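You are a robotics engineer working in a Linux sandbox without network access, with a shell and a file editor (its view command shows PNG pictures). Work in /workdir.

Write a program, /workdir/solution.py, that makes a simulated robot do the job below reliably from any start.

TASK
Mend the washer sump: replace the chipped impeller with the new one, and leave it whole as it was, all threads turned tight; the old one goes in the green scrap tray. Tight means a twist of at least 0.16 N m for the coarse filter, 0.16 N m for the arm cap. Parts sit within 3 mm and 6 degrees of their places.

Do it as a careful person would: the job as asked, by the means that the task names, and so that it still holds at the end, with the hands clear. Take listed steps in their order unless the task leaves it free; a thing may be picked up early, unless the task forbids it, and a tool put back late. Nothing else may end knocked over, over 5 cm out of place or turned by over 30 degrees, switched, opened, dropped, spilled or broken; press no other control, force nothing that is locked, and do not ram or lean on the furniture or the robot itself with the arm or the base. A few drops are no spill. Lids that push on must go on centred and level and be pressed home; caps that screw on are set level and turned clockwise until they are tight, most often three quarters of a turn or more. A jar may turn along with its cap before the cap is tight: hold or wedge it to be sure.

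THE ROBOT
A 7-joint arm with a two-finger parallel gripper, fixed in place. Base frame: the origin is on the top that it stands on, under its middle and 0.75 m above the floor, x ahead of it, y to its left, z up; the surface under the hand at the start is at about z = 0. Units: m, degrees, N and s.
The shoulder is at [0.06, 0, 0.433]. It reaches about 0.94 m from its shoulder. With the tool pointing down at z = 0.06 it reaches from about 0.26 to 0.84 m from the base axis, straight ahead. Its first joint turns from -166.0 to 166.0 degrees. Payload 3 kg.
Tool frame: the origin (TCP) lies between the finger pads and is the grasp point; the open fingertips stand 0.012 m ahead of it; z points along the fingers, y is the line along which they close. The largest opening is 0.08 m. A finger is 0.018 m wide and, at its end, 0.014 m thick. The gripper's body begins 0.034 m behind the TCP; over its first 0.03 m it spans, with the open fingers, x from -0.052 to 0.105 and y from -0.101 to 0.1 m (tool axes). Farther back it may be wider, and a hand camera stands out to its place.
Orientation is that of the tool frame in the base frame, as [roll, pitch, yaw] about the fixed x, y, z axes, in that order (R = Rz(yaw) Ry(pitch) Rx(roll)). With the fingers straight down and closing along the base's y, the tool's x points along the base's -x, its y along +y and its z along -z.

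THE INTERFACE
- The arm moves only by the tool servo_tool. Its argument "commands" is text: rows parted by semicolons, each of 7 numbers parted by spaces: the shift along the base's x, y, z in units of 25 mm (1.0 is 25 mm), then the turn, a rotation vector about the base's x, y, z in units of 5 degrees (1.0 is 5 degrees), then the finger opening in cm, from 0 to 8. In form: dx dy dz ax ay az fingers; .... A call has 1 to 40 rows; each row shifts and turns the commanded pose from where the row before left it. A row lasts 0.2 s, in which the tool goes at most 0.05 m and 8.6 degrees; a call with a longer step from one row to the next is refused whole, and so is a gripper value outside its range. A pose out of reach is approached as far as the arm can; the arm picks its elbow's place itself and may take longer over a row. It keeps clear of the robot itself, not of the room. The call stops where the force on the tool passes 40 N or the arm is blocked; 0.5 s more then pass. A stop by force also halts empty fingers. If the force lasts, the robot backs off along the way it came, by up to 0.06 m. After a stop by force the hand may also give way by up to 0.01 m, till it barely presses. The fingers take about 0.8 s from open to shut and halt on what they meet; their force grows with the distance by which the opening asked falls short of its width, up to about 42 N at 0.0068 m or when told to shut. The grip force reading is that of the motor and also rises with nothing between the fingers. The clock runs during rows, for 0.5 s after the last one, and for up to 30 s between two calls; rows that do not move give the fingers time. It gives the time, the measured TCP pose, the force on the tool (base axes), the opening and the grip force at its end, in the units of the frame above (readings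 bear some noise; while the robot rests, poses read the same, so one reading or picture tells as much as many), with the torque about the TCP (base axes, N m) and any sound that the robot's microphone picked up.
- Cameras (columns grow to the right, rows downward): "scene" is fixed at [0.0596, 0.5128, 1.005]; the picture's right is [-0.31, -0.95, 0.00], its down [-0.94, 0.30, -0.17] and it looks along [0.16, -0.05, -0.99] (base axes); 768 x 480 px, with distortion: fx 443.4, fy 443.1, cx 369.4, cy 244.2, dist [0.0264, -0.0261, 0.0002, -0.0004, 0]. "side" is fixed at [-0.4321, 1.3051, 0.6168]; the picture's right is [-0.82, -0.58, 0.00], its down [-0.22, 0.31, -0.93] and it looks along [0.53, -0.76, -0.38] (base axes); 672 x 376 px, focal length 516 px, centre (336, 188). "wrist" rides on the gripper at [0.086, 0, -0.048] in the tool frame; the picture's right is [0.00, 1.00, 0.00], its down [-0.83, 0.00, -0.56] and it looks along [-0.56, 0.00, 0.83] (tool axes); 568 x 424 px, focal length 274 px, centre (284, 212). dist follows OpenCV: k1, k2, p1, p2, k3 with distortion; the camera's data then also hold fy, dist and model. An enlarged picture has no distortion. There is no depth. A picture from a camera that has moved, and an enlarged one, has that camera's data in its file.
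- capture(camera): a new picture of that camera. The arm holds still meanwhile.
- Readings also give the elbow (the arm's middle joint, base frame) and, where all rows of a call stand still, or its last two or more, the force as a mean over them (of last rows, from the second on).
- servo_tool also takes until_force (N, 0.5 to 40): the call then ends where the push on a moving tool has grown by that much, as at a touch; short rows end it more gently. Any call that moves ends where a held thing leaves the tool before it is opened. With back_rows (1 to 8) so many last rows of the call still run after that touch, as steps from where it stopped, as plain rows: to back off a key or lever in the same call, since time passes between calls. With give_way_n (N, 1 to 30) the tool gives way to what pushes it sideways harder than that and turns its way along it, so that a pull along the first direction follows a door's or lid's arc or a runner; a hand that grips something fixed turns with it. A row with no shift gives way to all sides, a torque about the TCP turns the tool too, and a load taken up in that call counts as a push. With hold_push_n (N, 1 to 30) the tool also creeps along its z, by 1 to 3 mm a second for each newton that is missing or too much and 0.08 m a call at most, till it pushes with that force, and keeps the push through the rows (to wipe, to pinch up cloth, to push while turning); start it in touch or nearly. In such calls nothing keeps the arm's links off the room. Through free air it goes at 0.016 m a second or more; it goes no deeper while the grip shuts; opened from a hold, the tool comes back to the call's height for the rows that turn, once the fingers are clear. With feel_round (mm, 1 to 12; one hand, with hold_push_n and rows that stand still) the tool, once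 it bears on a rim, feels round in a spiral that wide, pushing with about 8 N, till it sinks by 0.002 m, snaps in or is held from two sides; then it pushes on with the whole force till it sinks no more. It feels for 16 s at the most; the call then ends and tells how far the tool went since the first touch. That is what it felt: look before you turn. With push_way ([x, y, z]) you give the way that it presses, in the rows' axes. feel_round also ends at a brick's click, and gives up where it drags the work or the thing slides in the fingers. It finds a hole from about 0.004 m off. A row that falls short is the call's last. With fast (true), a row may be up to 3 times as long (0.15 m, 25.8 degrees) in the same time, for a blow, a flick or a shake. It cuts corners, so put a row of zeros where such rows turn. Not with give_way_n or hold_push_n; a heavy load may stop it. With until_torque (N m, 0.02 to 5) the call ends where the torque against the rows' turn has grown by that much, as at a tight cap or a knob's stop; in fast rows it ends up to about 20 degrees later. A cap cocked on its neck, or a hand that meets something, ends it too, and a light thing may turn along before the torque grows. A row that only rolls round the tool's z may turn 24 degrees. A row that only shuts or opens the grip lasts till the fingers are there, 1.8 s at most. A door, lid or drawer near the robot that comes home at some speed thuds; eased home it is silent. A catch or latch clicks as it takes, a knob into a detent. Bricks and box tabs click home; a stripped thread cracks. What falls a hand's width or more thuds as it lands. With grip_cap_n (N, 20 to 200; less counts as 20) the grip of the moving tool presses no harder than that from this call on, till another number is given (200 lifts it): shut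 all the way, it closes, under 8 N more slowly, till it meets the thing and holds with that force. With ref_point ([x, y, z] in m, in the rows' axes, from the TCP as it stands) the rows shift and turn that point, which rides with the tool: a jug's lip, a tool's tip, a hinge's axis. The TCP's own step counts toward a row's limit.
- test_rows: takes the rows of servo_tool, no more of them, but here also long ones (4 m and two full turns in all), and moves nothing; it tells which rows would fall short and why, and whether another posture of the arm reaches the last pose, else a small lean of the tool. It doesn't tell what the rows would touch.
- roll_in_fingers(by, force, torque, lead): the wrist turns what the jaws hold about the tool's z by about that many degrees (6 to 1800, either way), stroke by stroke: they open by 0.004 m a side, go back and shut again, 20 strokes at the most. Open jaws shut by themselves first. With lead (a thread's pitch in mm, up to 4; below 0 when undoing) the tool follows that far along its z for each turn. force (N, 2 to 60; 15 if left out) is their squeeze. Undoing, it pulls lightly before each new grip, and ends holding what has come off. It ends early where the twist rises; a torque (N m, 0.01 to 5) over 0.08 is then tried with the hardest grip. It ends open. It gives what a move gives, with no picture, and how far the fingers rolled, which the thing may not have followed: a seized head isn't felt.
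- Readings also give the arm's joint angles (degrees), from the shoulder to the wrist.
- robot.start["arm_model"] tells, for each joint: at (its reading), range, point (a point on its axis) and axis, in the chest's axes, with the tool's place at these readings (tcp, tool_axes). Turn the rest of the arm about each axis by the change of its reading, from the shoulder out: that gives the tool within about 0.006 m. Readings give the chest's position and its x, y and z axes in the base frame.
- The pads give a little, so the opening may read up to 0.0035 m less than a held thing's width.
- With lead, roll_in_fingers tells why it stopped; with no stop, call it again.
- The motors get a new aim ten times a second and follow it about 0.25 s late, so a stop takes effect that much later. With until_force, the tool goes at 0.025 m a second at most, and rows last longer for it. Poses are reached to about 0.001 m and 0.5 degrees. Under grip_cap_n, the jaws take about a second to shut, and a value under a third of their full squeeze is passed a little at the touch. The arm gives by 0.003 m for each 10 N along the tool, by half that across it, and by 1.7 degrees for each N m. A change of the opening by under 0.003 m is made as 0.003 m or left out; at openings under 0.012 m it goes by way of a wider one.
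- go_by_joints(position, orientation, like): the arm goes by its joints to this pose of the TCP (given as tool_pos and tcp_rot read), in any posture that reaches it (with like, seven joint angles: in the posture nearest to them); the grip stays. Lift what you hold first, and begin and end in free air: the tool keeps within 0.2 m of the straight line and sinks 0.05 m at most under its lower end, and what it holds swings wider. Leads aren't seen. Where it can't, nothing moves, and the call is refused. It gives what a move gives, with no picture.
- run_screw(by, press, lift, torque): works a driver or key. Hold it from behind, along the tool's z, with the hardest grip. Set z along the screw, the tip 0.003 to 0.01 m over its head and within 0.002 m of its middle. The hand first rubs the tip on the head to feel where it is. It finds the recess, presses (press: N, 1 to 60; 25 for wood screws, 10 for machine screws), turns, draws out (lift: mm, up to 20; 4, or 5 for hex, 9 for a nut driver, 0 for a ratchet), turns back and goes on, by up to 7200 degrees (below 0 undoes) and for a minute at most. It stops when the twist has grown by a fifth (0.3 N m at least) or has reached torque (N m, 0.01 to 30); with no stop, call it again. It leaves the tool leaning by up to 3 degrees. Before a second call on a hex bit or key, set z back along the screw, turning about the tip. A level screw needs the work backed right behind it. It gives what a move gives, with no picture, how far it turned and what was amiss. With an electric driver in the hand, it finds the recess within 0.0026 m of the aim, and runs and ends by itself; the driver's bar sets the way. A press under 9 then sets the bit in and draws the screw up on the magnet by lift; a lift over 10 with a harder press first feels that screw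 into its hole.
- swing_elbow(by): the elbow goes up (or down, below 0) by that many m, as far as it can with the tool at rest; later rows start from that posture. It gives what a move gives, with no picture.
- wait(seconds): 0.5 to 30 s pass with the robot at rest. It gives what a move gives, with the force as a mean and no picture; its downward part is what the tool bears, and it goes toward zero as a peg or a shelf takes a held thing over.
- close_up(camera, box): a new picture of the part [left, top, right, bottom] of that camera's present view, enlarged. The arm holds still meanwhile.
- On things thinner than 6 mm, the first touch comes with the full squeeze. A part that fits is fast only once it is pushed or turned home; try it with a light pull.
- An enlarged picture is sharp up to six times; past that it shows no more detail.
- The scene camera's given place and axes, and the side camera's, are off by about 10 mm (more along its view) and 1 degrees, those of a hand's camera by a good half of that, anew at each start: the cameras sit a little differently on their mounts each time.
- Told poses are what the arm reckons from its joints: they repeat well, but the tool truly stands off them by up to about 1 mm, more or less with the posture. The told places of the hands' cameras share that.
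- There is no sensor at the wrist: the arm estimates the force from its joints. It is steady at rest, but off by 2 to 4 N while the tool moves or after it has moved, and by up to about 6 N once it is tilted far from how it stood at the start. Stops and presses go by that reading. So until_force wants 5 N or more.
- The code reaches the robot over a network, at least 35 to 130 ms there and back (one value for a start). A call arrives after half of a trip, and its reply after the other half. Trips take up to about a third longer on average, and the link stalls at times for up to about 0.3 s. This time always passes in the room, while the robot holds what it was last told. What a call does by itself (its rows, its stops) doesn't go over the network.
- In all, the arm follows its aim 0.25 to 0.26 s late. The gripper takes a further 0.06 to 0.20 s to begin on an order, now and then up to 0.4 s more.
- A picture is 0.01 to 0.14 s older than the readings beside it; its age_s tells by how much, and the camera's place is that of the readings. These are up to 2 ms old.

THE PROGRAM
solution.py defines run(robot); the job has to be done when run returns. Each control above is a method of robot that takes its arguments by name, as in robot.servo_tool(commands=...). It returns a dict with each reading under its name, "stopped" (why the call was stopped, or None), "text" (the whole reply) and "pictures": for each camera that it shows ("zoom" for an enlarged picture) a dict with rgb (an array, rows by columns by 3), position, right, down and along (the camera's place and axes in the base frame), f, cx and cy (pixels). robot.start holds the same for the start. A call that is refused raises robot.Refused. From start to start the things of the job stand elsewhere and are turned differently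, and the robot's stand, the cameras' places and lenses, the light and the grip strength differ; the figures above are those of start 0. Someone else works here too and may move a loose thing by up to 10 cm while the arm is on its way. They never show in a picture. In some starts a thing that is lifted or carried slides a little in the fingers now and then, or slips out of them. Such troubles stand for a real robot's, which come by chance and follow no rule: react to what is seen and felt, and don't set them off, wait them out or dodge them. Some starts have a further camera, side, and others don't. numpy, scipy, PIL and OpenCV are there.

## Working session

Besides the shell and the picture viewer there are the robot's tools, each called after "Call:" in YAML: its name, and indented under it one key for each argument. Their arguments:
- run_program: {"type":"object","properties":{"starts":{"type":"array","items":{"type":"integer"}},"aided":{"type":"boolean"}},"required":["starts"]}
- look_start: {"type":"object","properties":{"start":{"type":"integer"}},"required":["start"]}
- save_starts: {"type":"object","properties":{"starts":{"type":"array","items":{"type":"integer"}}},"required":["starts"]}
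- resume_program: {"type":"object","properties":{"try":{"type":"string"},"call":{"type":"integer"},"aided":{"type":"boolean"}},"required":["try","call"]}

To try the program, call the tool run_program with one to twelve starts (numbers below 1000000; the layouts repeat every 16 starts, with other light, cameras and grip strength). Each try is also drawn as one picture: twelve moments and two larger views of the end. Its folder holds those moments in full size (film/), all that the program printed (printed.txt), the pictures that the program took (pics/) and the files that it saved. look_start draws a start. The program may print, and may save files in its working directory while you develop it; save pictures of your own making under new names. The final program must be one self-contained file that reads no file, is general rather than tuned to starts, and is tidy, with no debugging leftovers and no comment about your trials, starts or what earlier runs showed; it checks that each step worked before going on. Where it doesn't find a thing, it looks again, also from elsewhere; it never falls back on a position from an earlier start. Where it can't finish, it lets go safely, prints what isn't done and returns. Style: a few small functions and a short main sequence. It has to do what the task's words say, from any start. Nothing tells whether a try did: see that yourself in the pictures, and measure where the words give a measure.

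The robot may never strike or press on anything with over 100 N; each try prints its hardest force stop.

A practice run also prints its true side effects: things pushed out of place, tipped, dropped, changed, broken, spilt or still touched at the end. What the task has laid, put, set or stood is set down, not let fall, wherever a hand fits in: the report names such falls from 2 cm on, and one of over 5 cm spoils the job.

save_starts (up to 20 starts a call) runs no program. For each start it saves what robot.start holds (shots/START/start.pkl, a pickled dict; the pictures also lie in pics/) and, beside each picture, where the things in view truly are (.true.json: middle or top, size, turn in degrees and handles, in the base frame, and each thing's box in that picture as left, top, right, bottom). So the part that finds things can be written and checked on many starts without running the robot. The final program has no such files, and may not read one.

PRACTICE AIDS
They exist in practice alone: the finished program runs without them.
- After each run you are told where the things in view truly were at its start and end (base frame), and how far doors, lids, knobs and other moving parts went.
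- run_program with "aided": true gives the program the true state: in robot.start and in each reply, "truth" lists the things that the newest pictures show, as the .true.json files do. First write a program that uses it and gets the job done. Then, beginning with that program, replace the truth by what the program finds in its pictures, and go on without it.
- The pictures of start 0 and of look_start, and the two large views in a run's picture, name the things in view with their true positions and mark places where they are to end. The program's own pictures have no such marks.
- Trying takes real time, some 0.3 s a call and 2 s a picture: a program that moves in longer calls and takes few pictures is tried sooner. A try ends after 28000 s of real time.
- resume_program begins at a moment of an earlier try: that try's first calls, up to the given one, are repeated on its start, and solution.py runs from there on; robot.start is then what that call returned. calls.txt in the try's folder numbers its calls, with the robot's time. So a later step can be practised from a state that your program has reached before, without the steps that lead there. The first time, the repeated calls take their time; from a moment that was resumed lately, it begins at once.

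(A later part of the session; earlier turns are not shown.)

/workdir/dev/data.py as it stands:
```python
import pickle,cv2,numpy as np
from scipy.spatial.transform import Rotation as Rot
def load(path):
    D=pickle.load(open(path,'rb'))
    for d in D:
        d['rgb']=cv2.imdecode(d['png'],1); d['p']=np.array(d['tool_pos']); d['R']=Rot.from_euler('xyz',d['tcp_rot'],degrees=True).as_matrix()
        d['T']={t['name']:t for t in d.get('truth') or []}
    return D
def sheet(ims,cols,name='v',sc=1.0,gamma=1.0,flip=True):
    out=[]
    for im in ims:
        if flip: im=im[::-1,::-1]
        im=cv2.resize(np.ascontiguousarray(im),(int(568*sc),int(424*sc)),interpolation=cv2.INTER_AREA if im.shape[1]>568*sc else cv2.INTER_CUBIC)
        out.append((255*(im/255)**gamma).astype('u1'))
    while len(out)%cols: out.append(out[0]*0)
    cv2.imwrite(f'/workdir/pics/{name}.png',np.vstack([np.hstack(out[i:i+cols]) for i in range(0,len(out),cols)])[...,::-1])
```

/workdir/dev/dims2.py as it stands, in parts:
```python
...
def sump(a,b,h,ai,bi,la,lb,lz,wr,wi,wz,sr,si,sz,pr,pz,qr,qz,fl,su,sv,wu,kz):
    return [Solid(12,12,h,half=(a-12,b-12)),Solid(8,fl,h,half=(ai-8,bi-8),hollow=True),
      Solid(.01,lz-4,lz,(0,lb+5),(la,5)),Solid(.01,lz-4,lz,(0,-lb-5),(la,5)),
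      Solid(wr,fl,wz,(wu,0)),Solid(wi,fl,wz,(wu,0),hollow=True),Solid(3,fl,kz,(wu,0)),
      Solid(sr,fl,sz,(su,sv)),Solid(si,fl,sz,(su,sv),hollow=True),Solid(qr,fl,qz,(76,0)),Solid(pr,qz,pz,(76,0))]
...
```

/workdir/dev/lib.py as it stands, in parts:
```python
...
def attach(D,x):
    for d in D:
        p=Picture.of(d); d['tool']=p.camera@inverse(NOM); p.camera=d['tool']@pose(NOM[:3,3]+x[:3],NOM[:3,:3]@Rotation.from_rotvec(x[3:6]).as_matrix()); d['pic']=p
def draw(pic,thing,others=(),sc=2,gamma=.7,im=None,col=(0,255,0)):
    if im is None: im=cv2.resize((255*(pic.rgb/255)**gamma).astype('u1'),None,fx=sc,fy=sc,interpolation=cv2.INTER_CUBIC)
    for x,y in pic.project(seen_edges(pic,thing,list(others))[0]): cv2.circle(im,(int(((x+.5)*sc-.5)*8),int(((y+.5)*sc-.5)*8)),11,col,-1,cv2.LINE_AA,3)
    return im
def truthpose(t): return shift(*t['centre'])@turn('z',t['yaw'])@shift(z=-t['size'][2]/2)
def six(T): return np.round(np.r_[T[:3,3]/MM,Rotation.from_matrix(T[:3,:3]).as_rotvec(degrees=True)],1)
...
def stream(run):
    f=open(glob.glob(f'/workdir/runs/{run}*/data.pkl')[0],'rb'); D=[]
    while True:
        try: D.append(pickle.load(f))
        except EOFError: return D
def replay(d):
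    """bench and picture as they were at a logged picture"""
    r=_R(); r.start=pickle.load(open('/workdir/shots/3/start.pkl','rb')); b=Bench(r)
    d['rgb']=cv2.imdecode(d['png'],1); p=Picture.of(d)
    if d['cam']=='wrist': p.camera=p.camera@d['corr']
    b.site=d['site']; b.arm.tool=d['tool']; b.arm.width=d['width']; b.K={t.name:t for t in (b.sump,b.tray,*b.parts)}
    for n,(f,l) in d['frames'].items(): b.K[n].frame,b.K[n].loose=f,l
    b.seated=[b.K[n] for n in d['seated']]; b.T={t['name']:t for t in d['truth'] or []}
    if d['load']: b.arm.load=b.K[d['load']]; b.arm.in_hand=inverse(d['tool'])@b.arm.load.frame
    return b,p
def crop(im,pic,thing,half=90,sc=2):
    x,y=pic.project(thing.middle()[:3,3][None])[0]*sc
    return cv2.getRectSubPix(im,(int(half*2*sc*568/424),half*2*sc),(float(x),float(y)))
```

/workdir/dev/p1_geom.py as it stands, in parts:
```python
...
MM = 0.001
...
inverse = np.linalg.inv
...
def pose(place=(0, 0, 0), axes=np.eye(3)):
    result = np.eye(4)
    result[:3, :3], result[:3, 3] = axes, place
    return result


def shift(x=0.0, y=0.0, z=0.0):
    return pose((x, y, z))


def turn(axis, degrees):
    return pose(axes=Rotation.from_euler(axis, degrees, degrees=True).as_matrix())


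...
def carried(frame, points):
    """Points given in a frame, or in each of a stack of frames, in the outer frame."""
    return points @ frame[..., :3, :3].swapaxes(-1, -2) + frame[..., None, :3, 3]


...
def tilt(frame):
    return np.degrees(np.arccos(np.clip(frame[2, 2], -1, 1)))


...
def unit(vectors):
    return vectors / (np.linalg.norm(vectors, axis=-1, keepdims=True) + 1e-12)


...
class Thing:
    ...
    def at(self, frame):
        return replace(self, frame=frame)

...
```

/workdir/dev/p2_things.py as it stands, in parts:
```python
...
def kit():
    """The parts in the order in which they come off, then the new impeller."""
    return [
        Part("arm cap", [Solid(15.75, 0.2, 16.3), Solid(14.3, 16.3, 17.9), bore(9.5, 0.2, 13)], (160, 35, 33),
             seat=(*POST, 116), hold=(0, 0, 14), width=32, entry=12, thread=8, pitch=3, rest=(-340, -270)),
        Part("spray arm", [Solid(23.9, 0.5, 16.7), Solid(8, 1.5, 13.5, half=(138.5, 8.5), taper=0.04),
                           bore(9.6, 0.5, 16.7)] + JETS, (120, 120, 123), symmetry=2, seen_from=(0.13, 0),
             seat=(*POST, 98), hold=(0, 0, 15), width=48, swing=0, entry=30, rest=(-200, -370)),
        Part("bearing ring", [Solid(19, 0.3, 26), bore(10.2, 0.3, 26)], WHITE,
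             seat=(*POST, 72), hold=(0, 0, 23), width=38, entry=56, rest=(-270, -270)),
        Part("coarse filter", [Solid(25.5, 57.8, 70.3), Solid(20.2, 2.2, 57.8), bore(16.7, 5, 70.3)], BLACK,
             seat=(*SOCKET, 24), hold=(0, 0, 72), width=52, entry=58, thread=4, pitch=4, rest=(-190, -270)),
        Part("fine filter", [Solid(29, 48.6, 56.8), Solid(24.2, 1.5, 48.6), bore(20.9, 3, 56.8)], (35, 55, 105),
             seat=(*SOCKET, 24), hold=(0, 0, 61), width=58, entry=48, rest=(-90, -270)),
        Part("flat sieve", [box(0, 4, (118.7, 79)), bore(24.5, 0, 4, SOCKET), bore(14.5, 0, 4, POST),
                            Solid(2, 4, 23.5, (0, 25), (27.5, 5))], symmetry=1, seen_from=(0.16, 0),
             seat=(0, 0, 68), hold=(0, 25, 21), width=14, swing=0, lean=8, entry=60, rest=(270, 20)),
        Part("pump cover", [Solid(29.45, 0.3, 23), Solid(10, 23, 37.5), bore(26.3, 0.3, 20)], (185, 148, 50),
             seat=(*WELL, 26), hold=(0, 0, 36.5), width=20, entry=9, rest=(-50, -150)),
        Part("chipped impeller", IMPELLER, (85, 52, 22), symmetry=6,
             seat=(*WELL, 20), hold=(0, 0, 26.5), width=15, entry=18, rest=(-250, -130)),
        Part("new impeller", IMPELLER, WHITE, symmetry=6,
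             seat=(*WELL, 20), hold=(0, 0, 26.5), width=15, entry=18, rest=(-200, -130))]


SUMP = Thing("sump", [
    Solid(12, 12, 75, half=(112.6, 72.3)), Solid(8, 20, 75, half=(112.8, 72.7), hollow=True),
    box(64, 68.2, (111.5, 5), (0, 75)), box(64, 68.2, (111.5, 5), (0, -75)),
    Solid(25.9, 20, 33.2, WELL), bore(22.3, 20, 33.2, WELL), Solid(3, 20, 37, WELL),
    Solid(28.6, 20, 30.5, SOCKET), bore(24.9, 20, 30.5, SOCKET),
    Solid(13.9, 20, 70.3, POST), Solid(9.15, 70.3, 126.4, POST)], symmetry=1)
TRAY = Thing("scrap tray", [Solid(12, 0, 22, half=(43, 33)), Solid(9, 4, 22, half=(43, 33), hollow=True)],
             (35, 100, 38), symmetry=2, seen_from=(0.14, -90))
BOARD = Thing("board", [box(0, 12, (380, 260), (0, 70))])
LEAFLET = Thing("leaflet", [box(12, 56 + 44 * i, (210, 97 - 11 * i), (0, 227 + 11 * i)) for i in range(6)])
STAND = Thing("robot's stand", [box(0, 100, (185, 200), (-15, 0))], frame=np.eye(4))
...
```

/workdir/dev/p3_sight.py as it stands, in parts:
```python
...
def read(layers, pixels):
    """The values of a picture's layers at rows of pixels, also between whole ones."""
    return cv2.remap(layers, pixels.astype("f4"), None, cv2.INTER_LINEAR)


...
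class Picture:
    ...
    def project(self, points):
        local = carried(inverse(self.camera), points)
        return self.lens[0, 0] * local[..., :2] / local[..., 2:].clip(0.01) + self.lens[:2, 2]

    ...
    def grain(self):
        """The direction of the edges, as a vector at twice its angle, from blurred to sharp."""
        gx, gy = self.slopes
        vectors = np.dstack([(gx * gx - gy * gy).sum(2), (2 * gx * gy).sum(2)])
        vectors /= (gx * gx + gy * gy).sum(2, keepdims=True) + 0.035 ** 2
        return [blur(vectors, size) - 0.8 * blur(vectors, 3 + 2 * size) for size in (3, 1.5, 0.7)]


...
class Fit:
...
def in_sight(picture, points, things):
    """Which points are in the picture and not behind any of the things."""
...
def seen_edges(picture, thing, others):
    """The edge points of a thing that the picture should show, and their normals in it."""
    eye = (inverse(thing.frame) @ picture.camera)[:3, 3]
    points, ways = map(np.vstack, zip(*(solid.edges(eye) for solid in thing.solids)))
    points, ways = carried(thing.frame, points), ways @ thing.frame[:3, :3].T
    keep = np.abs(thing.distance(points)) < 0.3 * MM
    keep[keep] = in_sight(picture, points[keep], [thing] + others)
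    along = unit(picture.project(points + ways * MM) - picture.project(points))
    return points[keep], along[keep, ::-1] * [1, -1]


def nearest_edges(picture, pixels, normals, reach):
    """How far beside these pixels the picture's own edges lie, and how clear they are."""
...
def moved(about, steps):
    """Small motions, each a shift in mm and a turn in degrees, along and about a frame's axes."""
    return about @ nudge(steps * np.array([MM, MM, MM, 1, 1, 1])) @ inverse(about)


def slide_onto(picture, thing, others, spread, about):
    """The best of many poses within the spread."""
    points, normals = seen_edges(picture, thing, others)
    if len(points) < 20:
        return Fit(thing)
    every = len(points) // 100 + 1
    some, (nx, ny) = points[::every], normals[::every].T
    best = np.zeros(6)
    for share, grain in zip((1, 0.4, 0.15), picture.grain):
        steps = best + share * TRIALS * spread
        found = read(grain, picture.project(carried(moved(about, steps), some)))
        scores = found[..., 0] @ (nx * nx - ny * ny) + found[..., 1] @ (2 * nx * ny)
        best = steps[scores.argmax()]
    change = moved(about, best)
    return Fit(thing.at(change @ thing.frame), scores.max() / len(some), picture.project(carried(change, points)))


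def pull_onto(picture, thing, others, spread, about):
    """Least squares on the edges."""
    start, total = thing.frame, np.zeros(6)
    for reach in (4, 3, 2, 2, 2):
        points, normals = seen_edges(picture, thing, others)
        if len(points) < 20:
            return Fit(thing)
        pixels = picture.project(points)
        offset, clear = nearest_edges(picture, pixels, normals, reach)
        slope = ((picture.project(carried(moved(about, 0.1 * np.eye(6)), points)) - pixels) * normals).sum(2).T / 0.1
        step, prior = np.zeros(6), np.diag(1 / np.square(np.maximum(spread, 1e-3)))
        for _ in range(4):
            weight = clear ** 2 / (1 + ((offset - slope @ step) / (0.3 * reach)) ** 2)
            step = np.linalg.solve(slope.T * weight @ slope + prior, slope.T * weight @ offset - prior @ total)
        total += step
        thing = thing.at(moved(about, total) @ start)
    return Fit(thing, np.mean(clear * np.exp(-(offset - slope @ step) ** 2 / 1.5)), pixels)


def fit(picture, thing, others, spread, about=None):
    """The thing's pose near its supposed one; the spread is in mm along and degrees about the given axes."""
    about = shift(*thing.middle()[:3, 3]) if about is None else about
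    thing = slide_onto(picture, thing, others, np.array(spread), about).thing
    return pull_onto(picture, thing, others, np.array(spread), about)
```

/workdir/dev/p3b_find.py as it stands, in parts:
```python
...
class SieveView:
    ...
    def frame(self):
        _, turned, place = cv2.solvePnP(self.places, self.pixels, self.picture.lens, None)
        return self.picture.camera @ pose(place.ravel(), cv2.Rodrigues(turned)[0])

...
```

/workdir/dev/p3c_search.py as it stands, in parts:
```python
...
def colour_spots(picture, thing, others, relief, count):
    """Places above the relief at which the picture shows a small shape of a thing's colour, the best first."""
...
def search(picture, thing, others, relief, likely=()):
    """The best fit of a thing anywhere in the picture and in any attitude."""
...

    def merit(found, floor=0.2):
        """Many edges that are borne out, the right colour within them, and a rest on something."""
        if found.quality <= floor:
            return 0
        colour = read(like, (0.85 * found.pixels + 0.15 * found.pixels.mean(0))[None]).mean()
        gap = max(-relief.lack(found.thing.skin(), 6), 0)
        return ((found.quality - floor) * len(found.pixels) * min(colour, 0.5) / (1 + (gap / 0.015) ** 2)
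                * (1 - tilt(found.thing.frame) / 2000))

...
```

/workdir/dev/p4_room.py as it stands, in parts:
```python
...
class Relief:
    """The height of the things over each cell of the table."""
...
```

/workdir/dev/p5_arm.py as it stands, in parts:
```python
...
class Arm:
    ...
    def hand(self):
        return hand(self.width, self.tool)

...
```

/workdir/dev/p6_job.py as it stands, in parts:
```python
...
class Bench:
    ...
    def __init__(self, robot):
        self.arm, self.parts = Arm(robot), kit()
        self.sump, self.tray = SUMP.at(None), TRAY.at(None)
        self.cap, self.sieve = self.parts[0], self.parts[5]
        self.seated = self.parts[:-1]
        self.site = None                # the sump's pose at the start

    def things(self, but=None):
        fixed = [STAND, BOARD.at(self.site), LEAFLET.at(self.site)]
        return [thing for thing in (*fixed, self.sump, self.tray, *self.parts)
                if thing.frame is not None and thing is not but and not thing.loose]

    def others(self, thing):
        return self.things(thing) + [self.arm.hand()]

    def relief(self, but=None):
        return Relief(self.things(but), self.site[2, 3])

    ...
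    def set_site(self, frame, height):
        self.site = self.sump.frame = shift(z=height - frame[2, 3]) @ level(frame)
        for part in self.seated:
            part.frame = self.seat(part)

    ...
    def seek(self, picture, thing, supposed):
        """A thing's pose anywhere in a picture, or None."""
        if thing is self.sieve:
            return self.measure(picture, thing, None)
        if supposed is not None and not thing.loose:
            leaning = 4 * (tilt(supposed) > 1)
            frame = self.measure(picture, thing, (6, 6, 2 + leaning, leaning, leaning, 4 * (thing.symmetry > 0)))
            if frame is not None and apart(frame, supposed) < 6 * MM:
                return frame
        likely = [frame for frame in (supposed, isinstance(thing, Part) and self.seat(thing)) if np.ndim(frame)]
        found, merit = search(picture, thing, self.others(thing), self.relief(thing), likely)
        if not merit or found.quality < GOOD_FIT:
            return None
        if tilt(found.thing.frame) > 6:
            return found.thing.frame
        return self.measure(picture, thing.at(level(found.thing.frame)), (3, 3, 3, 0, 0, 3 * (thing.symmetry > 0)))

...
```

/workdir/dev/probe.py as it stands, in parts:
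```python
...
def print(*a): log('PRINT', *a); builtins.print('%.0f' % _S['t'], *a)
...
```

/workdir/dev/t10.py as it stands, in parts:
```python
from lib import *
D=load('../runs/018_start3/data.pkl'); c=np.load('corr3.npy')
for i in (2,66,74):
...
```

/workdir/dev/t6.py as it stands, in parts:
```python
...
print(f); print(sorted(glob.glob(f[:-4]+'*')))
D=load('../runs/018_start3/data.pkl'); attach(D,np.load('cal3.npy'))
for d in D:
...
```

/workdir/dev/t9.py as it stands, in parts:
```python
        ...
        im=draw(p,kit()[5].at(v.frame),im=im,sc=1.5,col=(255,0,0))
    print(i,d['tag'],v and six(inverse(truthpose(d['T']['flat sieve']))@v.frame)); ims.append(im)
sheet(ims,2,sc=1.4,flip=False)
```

```bash
cd /workdir/dev && python3 - <<'EOF'
s=open('p3_sight.py').read()
s=s.replace('''def slide_onto(picture''','''def support(grain, pixels, normals):
    """How well the picture's edges at these pixels run as the normals say; zero by chance."""
    found, (nx, ny) = read(grain, pixels), normals.T
    return (found[..., 0] @ (nx * nx - ny * ny) + found[..., 1] @ (2 * nx * ny)) / len(normals)


def slide_onto(picture''')
s=s.replace('''    some, (nx, ny) = points[::every], normals[::every].T
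    best = np.zeros(6)''','''    best = np.zeros(6)''')
s=s.replace('''        found = read(grain, picture.project(carried(moved(about, steps), some)))
        scores = found[..., 0] @ (nx * nx - ny * ny) + found[..., 1] @ (2 * nx * ny)
''','''        scores = support(grain, picture.project(carried(moved(about, steps), points[::every])), normals[::every])
''')
s=s.replace("scores.max() / len(some)","scores.max()")
s=s.replace('''    return Fit(thing, np.mean(clear * np.exp(-(offset - slope @ step) ** 2 / 1.5)), pixels)''','''    f=Fit(thing, support(picture.grain[-1], pixels[None], normals)[0], pixels); f.old=np.mean(clear * np.exp(-(offset - slope @ step) ** 2 / 1.5)); return f''')
open('p3_sight.py','w').write(s)
EOF
cat > t5.py <<'EOF'
from lib import *
D=load('../runs/018_start3/data.pkl'); attach(D,np.load('cal3.npy')); K={p.name:p for p in kit()}
F0=shift(.4716,.0191,0.001)@turn('z',-135); fixed=[STAND,BOARD.at(F0),LEAFLET.at(F0),SUMP.at(F0)]; rel=Relief(fixed,.001)
def show(F,m,T): return 'none' if not F else 'q %.2f old %.2f m %.0f n %d %s tilt %.0f'%(F.quality,F.old,m,len(F.pixels),six(inverse(truthpose(T))@F.thing.frame)[:3] if T else '',tilt(F.thing.frame))
for i,d in enumerate(D):
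    kind,_,name=d['tag'].partition(' ')
    if d['zoom'] or kind!='parked' or name not in d['T'] or name=='flat sieve': continue
    o=fixed+[hand(80,d['tool'])]; sp=colour_spots(d['pic'],K[name],o,rel,30); e=np.linalg.norm(sp[:,:2]-d['T'][name]['centre'][:2],axis=1); t=time.time()
    F,m=search(d['pic'],K[name],o,rel)
    print(i,name,e.argmin(),round(e.min()*1000),show(F,m,d['T'][name]),'%.1fs'%(time.time()-t))
S=stream('020')
for i in (12,14,15,16,17):
    b,p=replay(S[i]); t=b.K['new impeller']; t.frame=None
    print(i,show(*search(p,t,b.others(t),b.relief(t)),b.T.get(t.name)))
EOF
sed -i 's/def merit(found, floor=0.2)/def merit(found, floor=0.08)/' p3c_search.py; python3 t5.py
```

```text
11 arm cap 0 3 q 0.41 old 0.53 m 20 n 122 [-0.2 -0.1  2.1] tilt 6 3.8s
13 arm cap 0 5 q 0.40 old 0.50 m 19 n 123 [ 0.  -0.4  2.4] tilt 7 3.9s
15 arm cap 2 7 q 0.38 old 0.57 m 11 n 122 [-0.2  0.2  1.1] tilt 1 4.3s
24 spray arm 4 29 q 0.44 old 0.60 m 59 n 331 [-0.5 -0.4  0.9] tilt 1 5.9s
26 spray arm 0 25 q 0.55 old 0.69 m 67 n 285 [-0.7 -0.2  0.7] tilt 0 5.4s
28 spray arm 6 27 q 0.44 old 0.61 m 61 n 333 [-0.7 -0.1  0.7] tilt 0 5.4s
34 bearing ring 0 11 q 0.56 old 0.75 m 27 n 114 [-0.8 -0.3  1.4] tilt 0 4.1s
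36 bearing ring 0 16 q 0.51 old 0.74 m 24 n 114 [-0.6 -0.3  1.5] tilt 0 4.1s
38 bearing ring 0 27 q 0.48 old 0.66 m 23 n 114 [-0.7 -0.3  1.4] tilt 2 4.3s
47 coarse filter 0 9 q 0.50 old 0.70 m 38 n 189 [0.4 0.2 0.6] tilt 0 5.0s
49 coarse filter 0 9 q 0.41 old 0.64 m 31 n 186 [ 0.  -0.2 -0.2] tilt 0 5.0s
51 coarse filter 0 24 q 0.42 old 0.63 m 32 n 190 [ 0.7  0.3 -0.3] tilt 0 4.8s
57 fine filter 1 3 q 0.42 old 0.55 m 34 n 204 [-0.2  2.3  1.5] tilt 2 3.5s
59 fine filter 1 3 q 0.42 old 0.60 m 32 n 202 [ 0.  -0.1  2.2] tilt 0 5.0s
61 fine filter 0 39 q 0.33 old 0.41 m 14 n 163 [-49.4  12.7  -3.8] tilt 44 3.4s
77 pump cover 0 14 q 0.44 old 0.68 m 30 n 171 [-0.1  0.4  0.9] tilt 0 3.0s
79 pump cover 0 4 q 0.48 old 0.68 m 34 n 170 [-0.2  0.6  0.9] tilt 1 4.2s
81 pump cover 0 13 q 0.42 old 0.64 m 29 n 171 [-0.4  0.6  1. ] tilt 1 4.3s
87 chipped impeller 0 3 q 0.37 old 0.53 m 27 n 190 [ 1.   0.2 -0.8] tilt 1 8.3s
89 chipped impeller 0 6 q 0.35 old 0.53 m 24 n 184 [ 0.2  1.2 -1.2] tilt 0 8.4s
91 chipped impeller 3 10 q 0.30 old 0.53 m 15 n 176 [19.5 59.7 -3.2] tilt 50 8.9s
105 new impeller 1 8 q 0.40 old 0.59 m 32 n 197 [-0.  -0.7  1.3] tilt 1 8.5s
107 new impeller 0 4 q 0.45 old 0.65 m 36 n 193 [ 0.1 -0.4  1.7] tilt 1 8.4s
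109 new impeller 5 4 q 0.28 old 0.66 m 26 n 261 [-190.2  117.5   16. ] tilt 27 8.8s
12 q 0.41 old 0.62 m 33 n 201 [ 1.3 -1.1  3.7] tilt 1
14 q 0.35 old 0.55 m 34 n 254 [-229.2  117.5   54.8] tilt 33
15 q 0.37 old 0.63 m 33 n 237 [-243.2   92.6   92.9] tilt 96
16 q 0.36 old 0.81 m 30 n 246 [-120.9  167.2   86.4] tilt 122
17 q 0.40 old 0.65 m 36 n 233 [-182.6  209.1   76.8] tilt 59
```

```bash
cd /workdir/dev && cat > t11.py <<'EOF'
from lib import *
S=stream('020'); ims=[]
for i in (14,15,16,17):
    b,p=replay(S[i]); t=b.K['new impeller']; t.frame=None
    F,m=search(p,t,b.others(t),b.relief(t)); im=draw(p,F.thing,b.others(t))
    for k,(x,y) in enumerate(p.project(colour_spots(p,t,b.others(t),b.relief(t),8))): cv2.putText(im,str(k),(int(2*x),int(2*y)),0,.8,(255,0,0),2)
    ims.append(im)
sheet(ims,2,sc=1.4,flip=False)
EOF
python3 t11.py
```

```text
(no output)
```

View /workdir/pics/v.png

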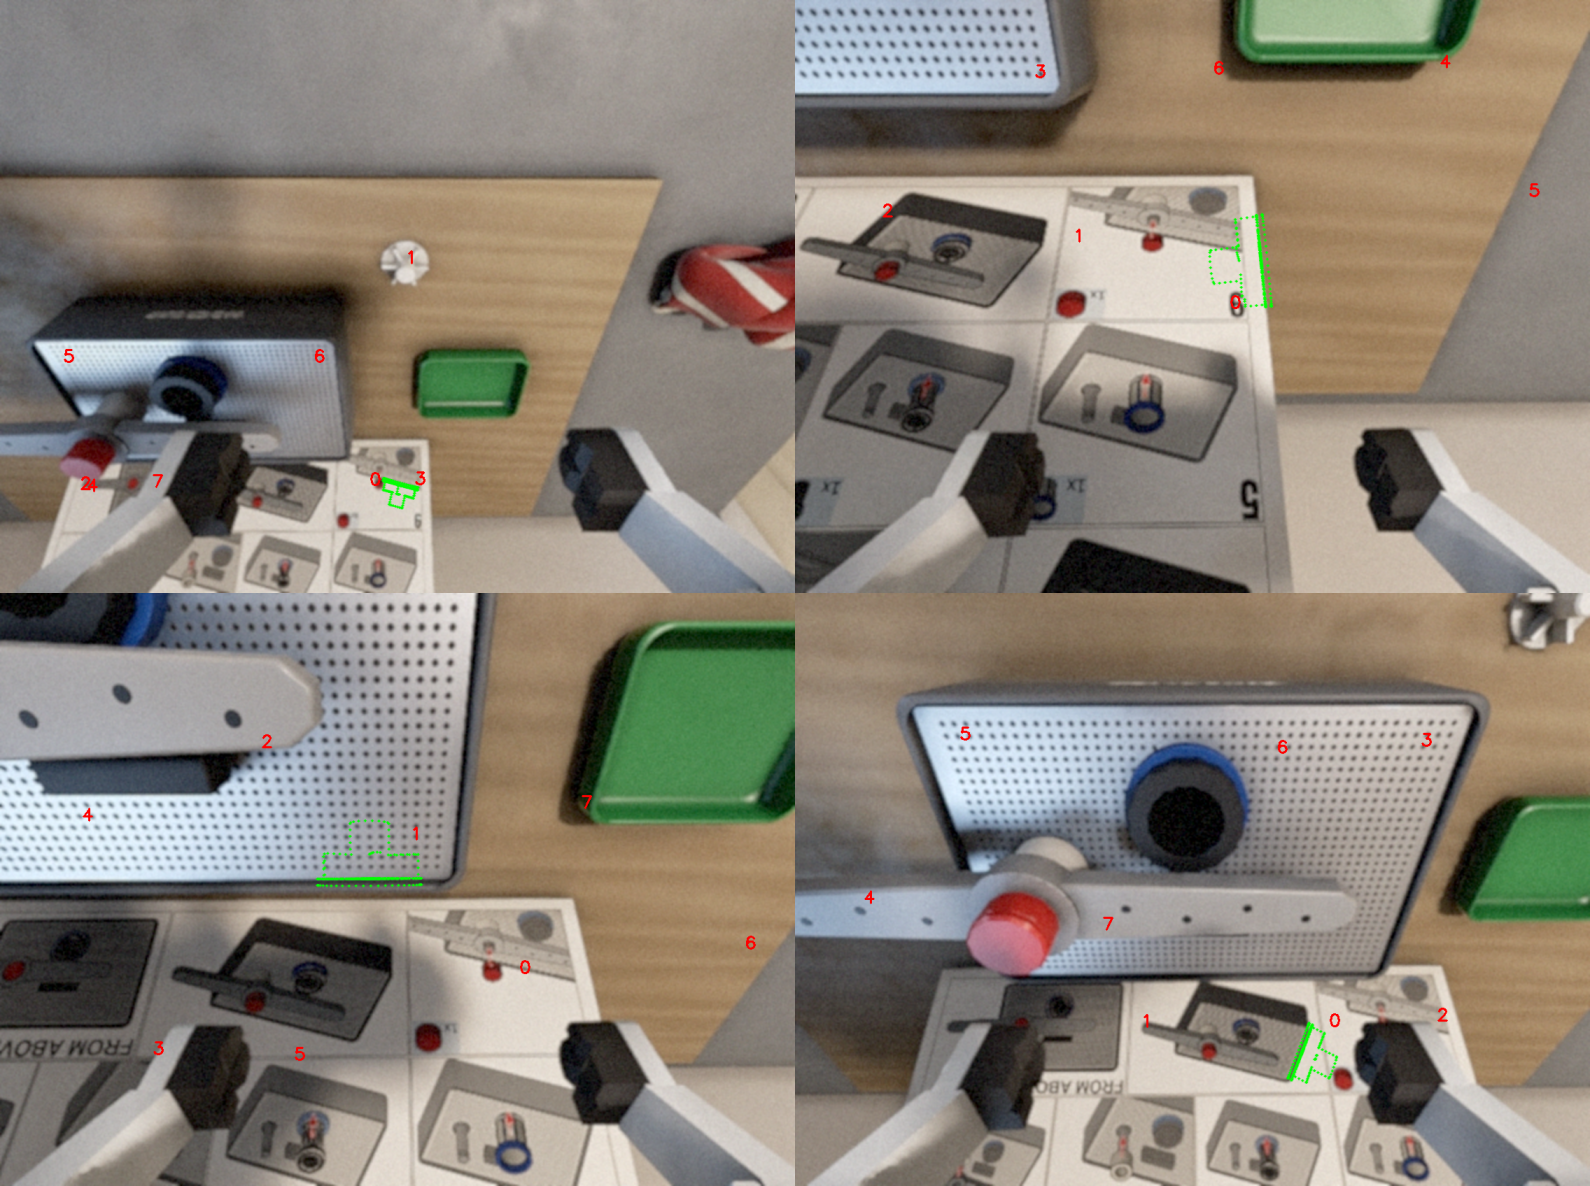

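```bash
cd /workdir/dev && python3 - <<'EOF'
s=open('p3_sight.py').read()
s=s.replace('''    keep[keep] = in_sight(picture, points[keep], [thing] + others)
    along = unit(picture.project(points + ways * MM) - picture.project(points))
    return points[keep], along[keep, ::-1] * [1, -1]
''','''    keep[keep] = in_sight(picture, points[keep], [thing] + others)
    points, ways, pixels = points[keep], ways[keep], picture.project(points[keep])
    keep = np.sort(np.unique(pixels // 2 @ (1, 1000), return_index=True)[1])
    along = unit(picture.project(points + ways * MM) - pixels)
    return points[keep], along[keep, ::-1] * [1, -1]
''')
s=s.replace('''    """How well the picture's edges at these pixels run as the normals say; zero by chance."""
    found, (nx, ny) = read(grain, pixels), normals.T
    return (found[..., 0] @ (nx * nx - ny * ny) + found[..., 1] @ (2 * nx * ny)) / len(normals)
''','''    """How well the picture's edges at rows of pixels run as the normals say; zero by chance.
    The direction that is borne out least counts as much as all of them together."""
    nx, ny = normals.T
    agreement = (read(grain, pixels) * np.c_[nx * nx - ny * ny, 2 * nx * ny]).sum(2)
    shares = (normals @ np.array([(1, 0.7, 0, -0.7), (0, 0.7, 1, 0.7)])) ** 6 + 0.01
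    return (agreement.mean(1) + (agreement @ shares / shares.sum(0)).min(1)) / 2
''')
open('p3_sight.py','w').write(s)
s=open('p6_job.py').read()
s=s.replace('''        self.sump, self.tray = SUMP.at(None), TRAY.at(None)
''','''        self.board, self.leaflet, self.sump, self.tray = (thing.at(None) for thing in (BOARD, LEAFLET, SUMP, TRAY))
''')
s=s.replace('''    def things(self, but=None):
        fixed = [STAND, BOARD.at(self.site), LEAFLET.at(self.site)]
        return [thing for thing in (*fixed, self.sump, self.tray, *self.parts)
                if thing.frame is not None and thing is not but and not thing.loose]
''','''    def things(self, *but):
        return [thing for thing in (STAND, self.board, self.leaflet, self.sump, self.tray, *self.parts)
                if thing.frame is not None and thing not in but]
''')
s=s.replace('''    def relief(self, but=None):
        return Relief(self.things(but), self.site[2, 3])''','''    def relief(self, *but):
        return Relief(self.things(*but), self.site[2, 3])''')
s=s.replace("self.site = self.sump.frame = shift","self.site = self.board.frame = self.leaflet.frame = self.sump.frame = shift")
s=s.replace("self.others(thing), self.relief(thing), likely)","self.others(thing), self.relief(thing, self.leaflet), likely)")
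open('p6_job.py','w').write(s)
s=open('lib.py').read()
s=s.replace("b.site=d['site'];","b.site=b.board.frame=b.leaflet.frame=d['site'];")
open('lib.py','w').write(s)
EOF
sed -i 's/rel=Relief(fixed,.001)/rel=Relief([f for f in fixed if f.name!="leaflet"],.001)/; s/b.relief(t)/b.relief(t,b.leaflet)/g' t5.py t11.py; python3 t5.py
```

```text
11 arm cap 0 3 q 0.37 old 0.50 m 16 n 112 [-0.4 -0.2  1.6] tilt 5 4.5s
13 arm cap 0 5 q 0.38 old 0.51 m 18 n 116 [-0.1 -0.3  2.4] tilt 6 4.4s
15 arm cap 2 7 q 0.36 old 0.58 m 10 n 117 [-0.1  0.1  1. ] tilt 1 4.4s
24 spray arm 4 29 q 0.41 old 0.60 m 53 n 325 [-0.5 -0.4  0.9] tilt 1 6.6s
26 spray arm 0 25 q 0.55 old 0.68 m 62 n 265 [-0.7 -0.2  0.7] tilt 0 6.4s
28 spray arm 6 27 q 0.41 old 0.60 m 54 n 326 [-0.7 -0.1  0.7] tilt 1 6.0s
34 bearing ring 0 11 q 0.56 old 0.75 m 27 n 112 [-0.8 -0.3  1.4] tilt 0 4.2s
36 bearing ring 0 16 q 0.49 old 0.74 m 23 n 113 [-0.6 -0.4  1.5] tilt 0 4.3s
38 bearing ring 0 27 q 0.46 old 0.65 m 21 n 112 [-0.7 -0.3  1.4] tilt 2 4.4s
47 coarse filter 0 9 q 0.48 old 0.70 m 35 n 181 [0.3 0.2 0.6] tilt 0 5.6s
49 coarse filter 0 9 q 0.40 old 0.63 m 28 n 178 [ 0.  -0.2 -0.2] tilt 0 5.3s
51 coarse filter 0 24 q 0.39 old 0.62 m 28 n 180 [ 0.6  0.3 -0.4] tilt 1 5.5s
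57 fine filter 1 3 q 0.42 old 0.58 m 32 n 193 [-0.1  0.4  2.1] tilt 0 3.8s
59 fine filter 1 3 q 0.40 old 0.60 m 29 n 195 [ 0.  -0.1  2.2] tilt 0 5.9s
61 fine filter 0 39 q 0.27 old 0.40 m 9 n 155 [-48.9  12.3  -4.2] tilt 43 3.7s
77 pump cover 0 14 q 0.43 old 0.68 m 28 n 164 [-0.1  0.4  0.9] tilt 0 3.7s
79 pump cover 0 4 q 0.47 old 0.68 m 32 n 166 [-0.2  0.6  0.9] tilt 1 5.2s
81 pump cover 0 13 q 0.41 old 0.64 m 27 n 162 [-0.4  0.5  1. ] tilt 1 5.2s
87 chipped impeller 0 3 q 0.37 old 0.55 m 26 n 182 [ 1.1  0.4 -1.1] tilt 0 9.6s
89 chipped impeller 0 6 q 0.34 old 0.53 m 22 n 173 [ 0.2  1.2 -1.1] tilt 1 10.4s
91 chipped impeller 3 10 q 0.24 old 0.48 m 6 n 175 [-0.2  0.2  0.5] tilt 1 10.1s
105 new impeller 1 8 q 0.39 old 0.60 m 27 n 177 [-0.2 -0.3  0.5] tilt 0 9.8s
107 new impeller 0 4 q 0.44 old 0.65 m 32 n 180 [-0.1 -0.4  1.2] tilt 0 8.8s
109 new impeller 5 4 q 0.29 old 0.53 m 4 n 38 [-205.4   80.4    9.7] tilt 90 9.2s
12 q 0.42 old 0.61 m 23 n 137 [ 0.7 -0.8  2.7] tilt 1
14 q 0.43 old 0.64 m 23 n 130 [-0.1 -0.4  1.3] tilt 1
15 q 0.18 old 0.35 m 3 n 80 [-135.3  149.9   66.1] tilt 117
16 q 0.26 old 0.63 m 7 n 103 [-123.8  153.8   92.1] tilt 123
17 q 0.26 old 0.48 m 10 n 113 [ 17.7 105.6  82.7] tilt 79
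```

```bash
cd /workdir/dev && cat t1.py; python3 - <<'EOF'
from lib import *
D=load('/workdir/runs/018_start3/data.pkl')
print([(i,d['tag']) for i,d in enumerate(D) if not d['zoom']])
EOF
```

```text
from lib import *
D=load('../runs/018_start3/data.pkl'); attach(D,np.load('cal3.npy')); K={p.name:p for p in kit()}
rng=np.random.default_rng(1); ims=[]
for i,d in enumerate(D):
    kind,_,name=d['tag'].partition(' ')
    if d['zoom'] or kind not in('parked','held') or name=='flat sieve' or name not in d['T']: continue
    T=truthpose(d['T'][name]); H=hand(d['width']/MM,d['tool']); out=[]; t=time.time(); p=K[name]
    for k in range(3):
        if kind=='parked':
            g=shift(*rng.uniform(-1,1,3)*[.008,.008,.002])@T; q,f=fit(d['pic'],p.at(g),[H],(10,10,2,0,0,4 if p.symmetry else 0))
            e=six(shift(*-T[:3,3])@f.frame@pose(axes=T[:3,:3].T))
        else:
            g=shift(*d['tool'][:3,:3]@(rng.uniform(-1,1,3)*[.005,.0005,.005]))@T; q,f=fit(d['pic'],p.at(g),[H],(7,1.5,7,.5,3,2 if p.symmetry else 0),d['tool'])
            e=six(inverse(d['tool'])@shift(*d['tool'][:3,3]-T[:3,3])@f.frame@pose(axes=T[:3,:3].T@d['tool'][:3,:3]))
        out.append(f'{q:.2f} {e}')
    print(i,d['tag'],*out,f'{(time.time()-t)/3:.2f}s')
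    if kind=='held': ims.append(draw(d['pic'],f,[H]))
sheet(ims,4,sc=.8)
[(0, 'whole'), (1, 'whole'), (2, 'whole'), (3, 'whole'), (4, 'whole'), (5, 'whole'), (6, 'whole'), (7, 'whole'), (8, 'whole'), (9, 'whole'), (10, 'held arm cap'), (11, 'parked arm cap'), (13, 'parked arm cap'), (15, 'parked arm cap'), (17, 'without arm cap'), (19, 'without arm cap'), (21, 'without arm cap'), (23, 'held spray arm'), (24, 'parked spray arm'), (26, 'parked spray arm'), (28, 'parked spray arm'), (30, 'without spray arm'), (31, 'without spray arm'), (32, 'without spray arm'), (33, 'held bearing ring'), (34, 'parked bearing ring'), (36, 'parked bearing ring'), (38, 'parked bearing ring'), (40, 'without bearing ring'), (42, 'without bearing ring'), (44, 'without bearing ring'), (46, 'held coarse filter'), (47, 'parked coarse filter'), (49, 'parked coarse filter'), (51, 'parked coarse filter'), (53, 'without coarse filter'), (54, 'without coarse filter'), (55, 'without coarse filter'), (56, 'held fine filter'), (57, 'parked fine filter'), (59, 'parked fine filter'), (61, 'parked fine filter'), (63, 'without fine filter'), (64, 'without fine filter'), (65, 'without fine filter'), (66, 'held flat sieve'), (67, 'parked flat sieve'), (69, 'parked flat sieve'), (71, 'parked flat sieve'), (73, 'without flat sieve'), (74, 'without flat sieve'), (75, 'without flat sieve'), (76, 'held pump cover'), (77, 'parked pump cover'), (79, 'parked pump cover'), (81, 'parked pump cover'), (83, 'without pump cover'), (84, 'without pump cover'), (85, 'without pump cover'), (86, 'held chipped impeller'), (87, 'parked chipped impeller'), (89, 'parked chipped impeller'), (91, 'parked chipped impeller'), (93, 'without chipped impeller'), (97, 'without chipped impeller'), (101, 'without chipped impeller'), (105, 'parked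 new impeller'), (107, 'parked new impeller'), (109, 'parked new impeller'), (111, 'held new impeller'), (112, 'fitted new impeller'), (113, 'held pump cover'), (114, 'fitted pump cover'), (115, 'held flat sieve'), (116, 'fitted flat sieve'), (117, 'held fine filter'), (118, 'fitted fine filter'), (119, 'held coarse filter'), (120, 'fitted coarse filter'), (121, 'held bearing ring'), (122, 'fitted bearing ring'), (123, 'held spray arm'), (124, 'fitted spray arm'), (125, 'held arm cap'), (126, 'fitted arm cap')]
```

```bash
cd /workdir/dev && cat > t1.py <<'EOF'
from lib import *
import sys
D=load('../runs/018_start3/data.pkl'); attach(D,np.load('cal3.npy')); K={p.name:p for p in kit()}
rng=np.random.default_rng(1); ims=[]
for i,d in enumerate(D):
    kind,_,name=d['tag'].partition(' ')
    if d['zoom'] or kind not in sys.argv[1:2] or name=='flat sieve' or name not in d['T']: continue
    if len(sys.argv)>2 and name!=sys.argv[2]: continue
    T=truthpose(d['T'][name]); H=hand(d['width']/MM,d['tool']); out=[]; t=time.time(); p=K[name]
    for k in range(3):
        if kind=='parked':
            g=shift(*rng.uniform(-1,1,3)*[.005,.005,.002])@T; F=fit(d['pic'],p.at(g),[H],(6,6,2,0,0,4 if p.symmetry else 0)); f=F.thing
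            e=six(shift(*-T[:3,3])@f.frame@pose(axes=T[:3,:3].T))
        else:
            g=shift(*d['tool'][:3,:3]@(rng.uniform(-1,1,3)*[.005,.0005,.005]))@T; F=fit(d['pic'],p.at(g),[H],(7,1.5,7,0,[0,0,6][k],2 if p.symmetry else 0),d['tool']); f=F.thing
            e=six(inverse(d['tool'])@shift(*d['tool'][:3,3]-T[:3,3])@f.frame@pose(axes=T[:3,:3].T@d['tool'][:3,:3]))
        out.append(f'{F.quality:.2f} {e}')
        if k==0: ims.append(crop(draw(d['pic'],f,[H],sc=4),d['pic'],f,70 if 'cap' in name else 110,4))
    print(i,d['tag'],*out)
sheet(ims,3 if len(ims)<7 else 4,sc=.9 if len(ims)<7 else .7)
EOF
python3 t1.py held
```

```text
10 held arm cap 0.29 [-0.5  0.9 -1.   0.   0.   0. ] 0.29 [-0.5  0.9 -1.   0.   0.   0. ] 0.30 [-2.2  0.8  0.1 -0.  -6.   0. ]
23 held spray arm 0.40 [-1.5 -0.7 -1.  -0.  -0.  -0.1] 0.40 [-1.6 -0.7 -1.  -0.  -0.  -0.1] 0.42 [-0.9 -0.7 -1.2 -0.  -0.6 -0.2]
33 held bearing ring 0.47 [ 0.2  0.6 -0.9  0.  -0.  -0. ] 0.47 [ 0.2  0.6 -0.9  0.  -0.  -0. ] 0.47 [ 0.1  0.6 -0.9  0.  -0.1 -0. ]
46 held coarse filter 0.36 [-0.2  0.1 -0.6  0.   0.  -0. ] 0.36 [-0.2  0.1 -0.6  0.   0.  -0. ] 0.37 [ 0.1  0.  -0.6  0.   0.9 -0. ]
56 held fine filter 0.40 [ 0.4 -0.5 -1.6  0.  -0.   0. ] 0.40 [ 0.4 -0.5 -1.6  0.  -0.   0. ] 0.39 [ 0.1 -0.5 -1.5  0.  -0.6  0. ]
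76 held pump cover 0.42 [-0.4  0.2 -1.2  0.   0.  -0. ] 0.42 [-0.4  0.2 -1.1  0.   0.  -0. ] 0.42 [-0.4  0.2 -1.1  0.   0.1 -0. ]
86 held chipped impeller 0.33 [ 0.2  0.4 -1.5 -0.  -0.   0.9] 0.33 [ 0.2  0.4 -1.5 -0.  -0.   0.8] 0.34 [-0.2  0.4 -1.6 -0.  -1.8  0.7]
111 held new impeller 0.40 [ 0.5 -0.1 -1.9  0.  -0.  -0.5] 0.41 [ 0.5 -0.1 -1.9  0.  -0.  -0.3] 0.41 [ 0.3 -0.1 -2.  -0.  -1.5 -0.1]
113 held pump cover 0.40 [-0.1  0.  -1.   0.   0.  -0. ] 0.40 [-0.1  0.  -1.   0.   0.  -0. ] 0.40 [-0.   0.  -1.   0.   0.2 -0. ]
117 held fine filter 0.34 [ 0.5 -0.3 -1.5  0.  -0.   0. ] 0.34 [ 0.5 -0.3 -1.5  0.  -0.   0. ] 0.33 [ 0.1 -0.2 -1.4  0.  -0.6  0. ]
119 held coarse filter 0.31 [-0.2  0.1 -0.4 -0.  -0.  -0. ] 0.31 [-0.2  0.1 -0.4 -0.  -0.  -0. ] 0.31 [-0.4  0.1 -0.4 -0.  -0.3  0. ]
121 held bearing ring 0.34 [-0.1 -0.1 -0.8  0.  -0.  -0. ] 0.34 [-0.1 -0.1 -0.8  0.  -0.  -0. ] 0.35 [-0.3 -0.1 -0.8 -0.  -0.3 -0. ]
123 held spray arm 0.42 [-1.  -0.6 -0.8  0.  -0.  -0.1] 0.42 [-1.  -0.6 -0.8  0.  -0.  -0.1] 0.43 [-0.8 -0.6 -0.9 -0.  -0.6 -0.2]
125 held arm cap 0.35 [-1.   0.1 -0.4  0.   0.   0. ] 0.35 [-1.   0.1 -0.4  0.   0.   0. ] 0.33 [-3.5  0.1  0.8 -0.  -7.  -0. ]
```

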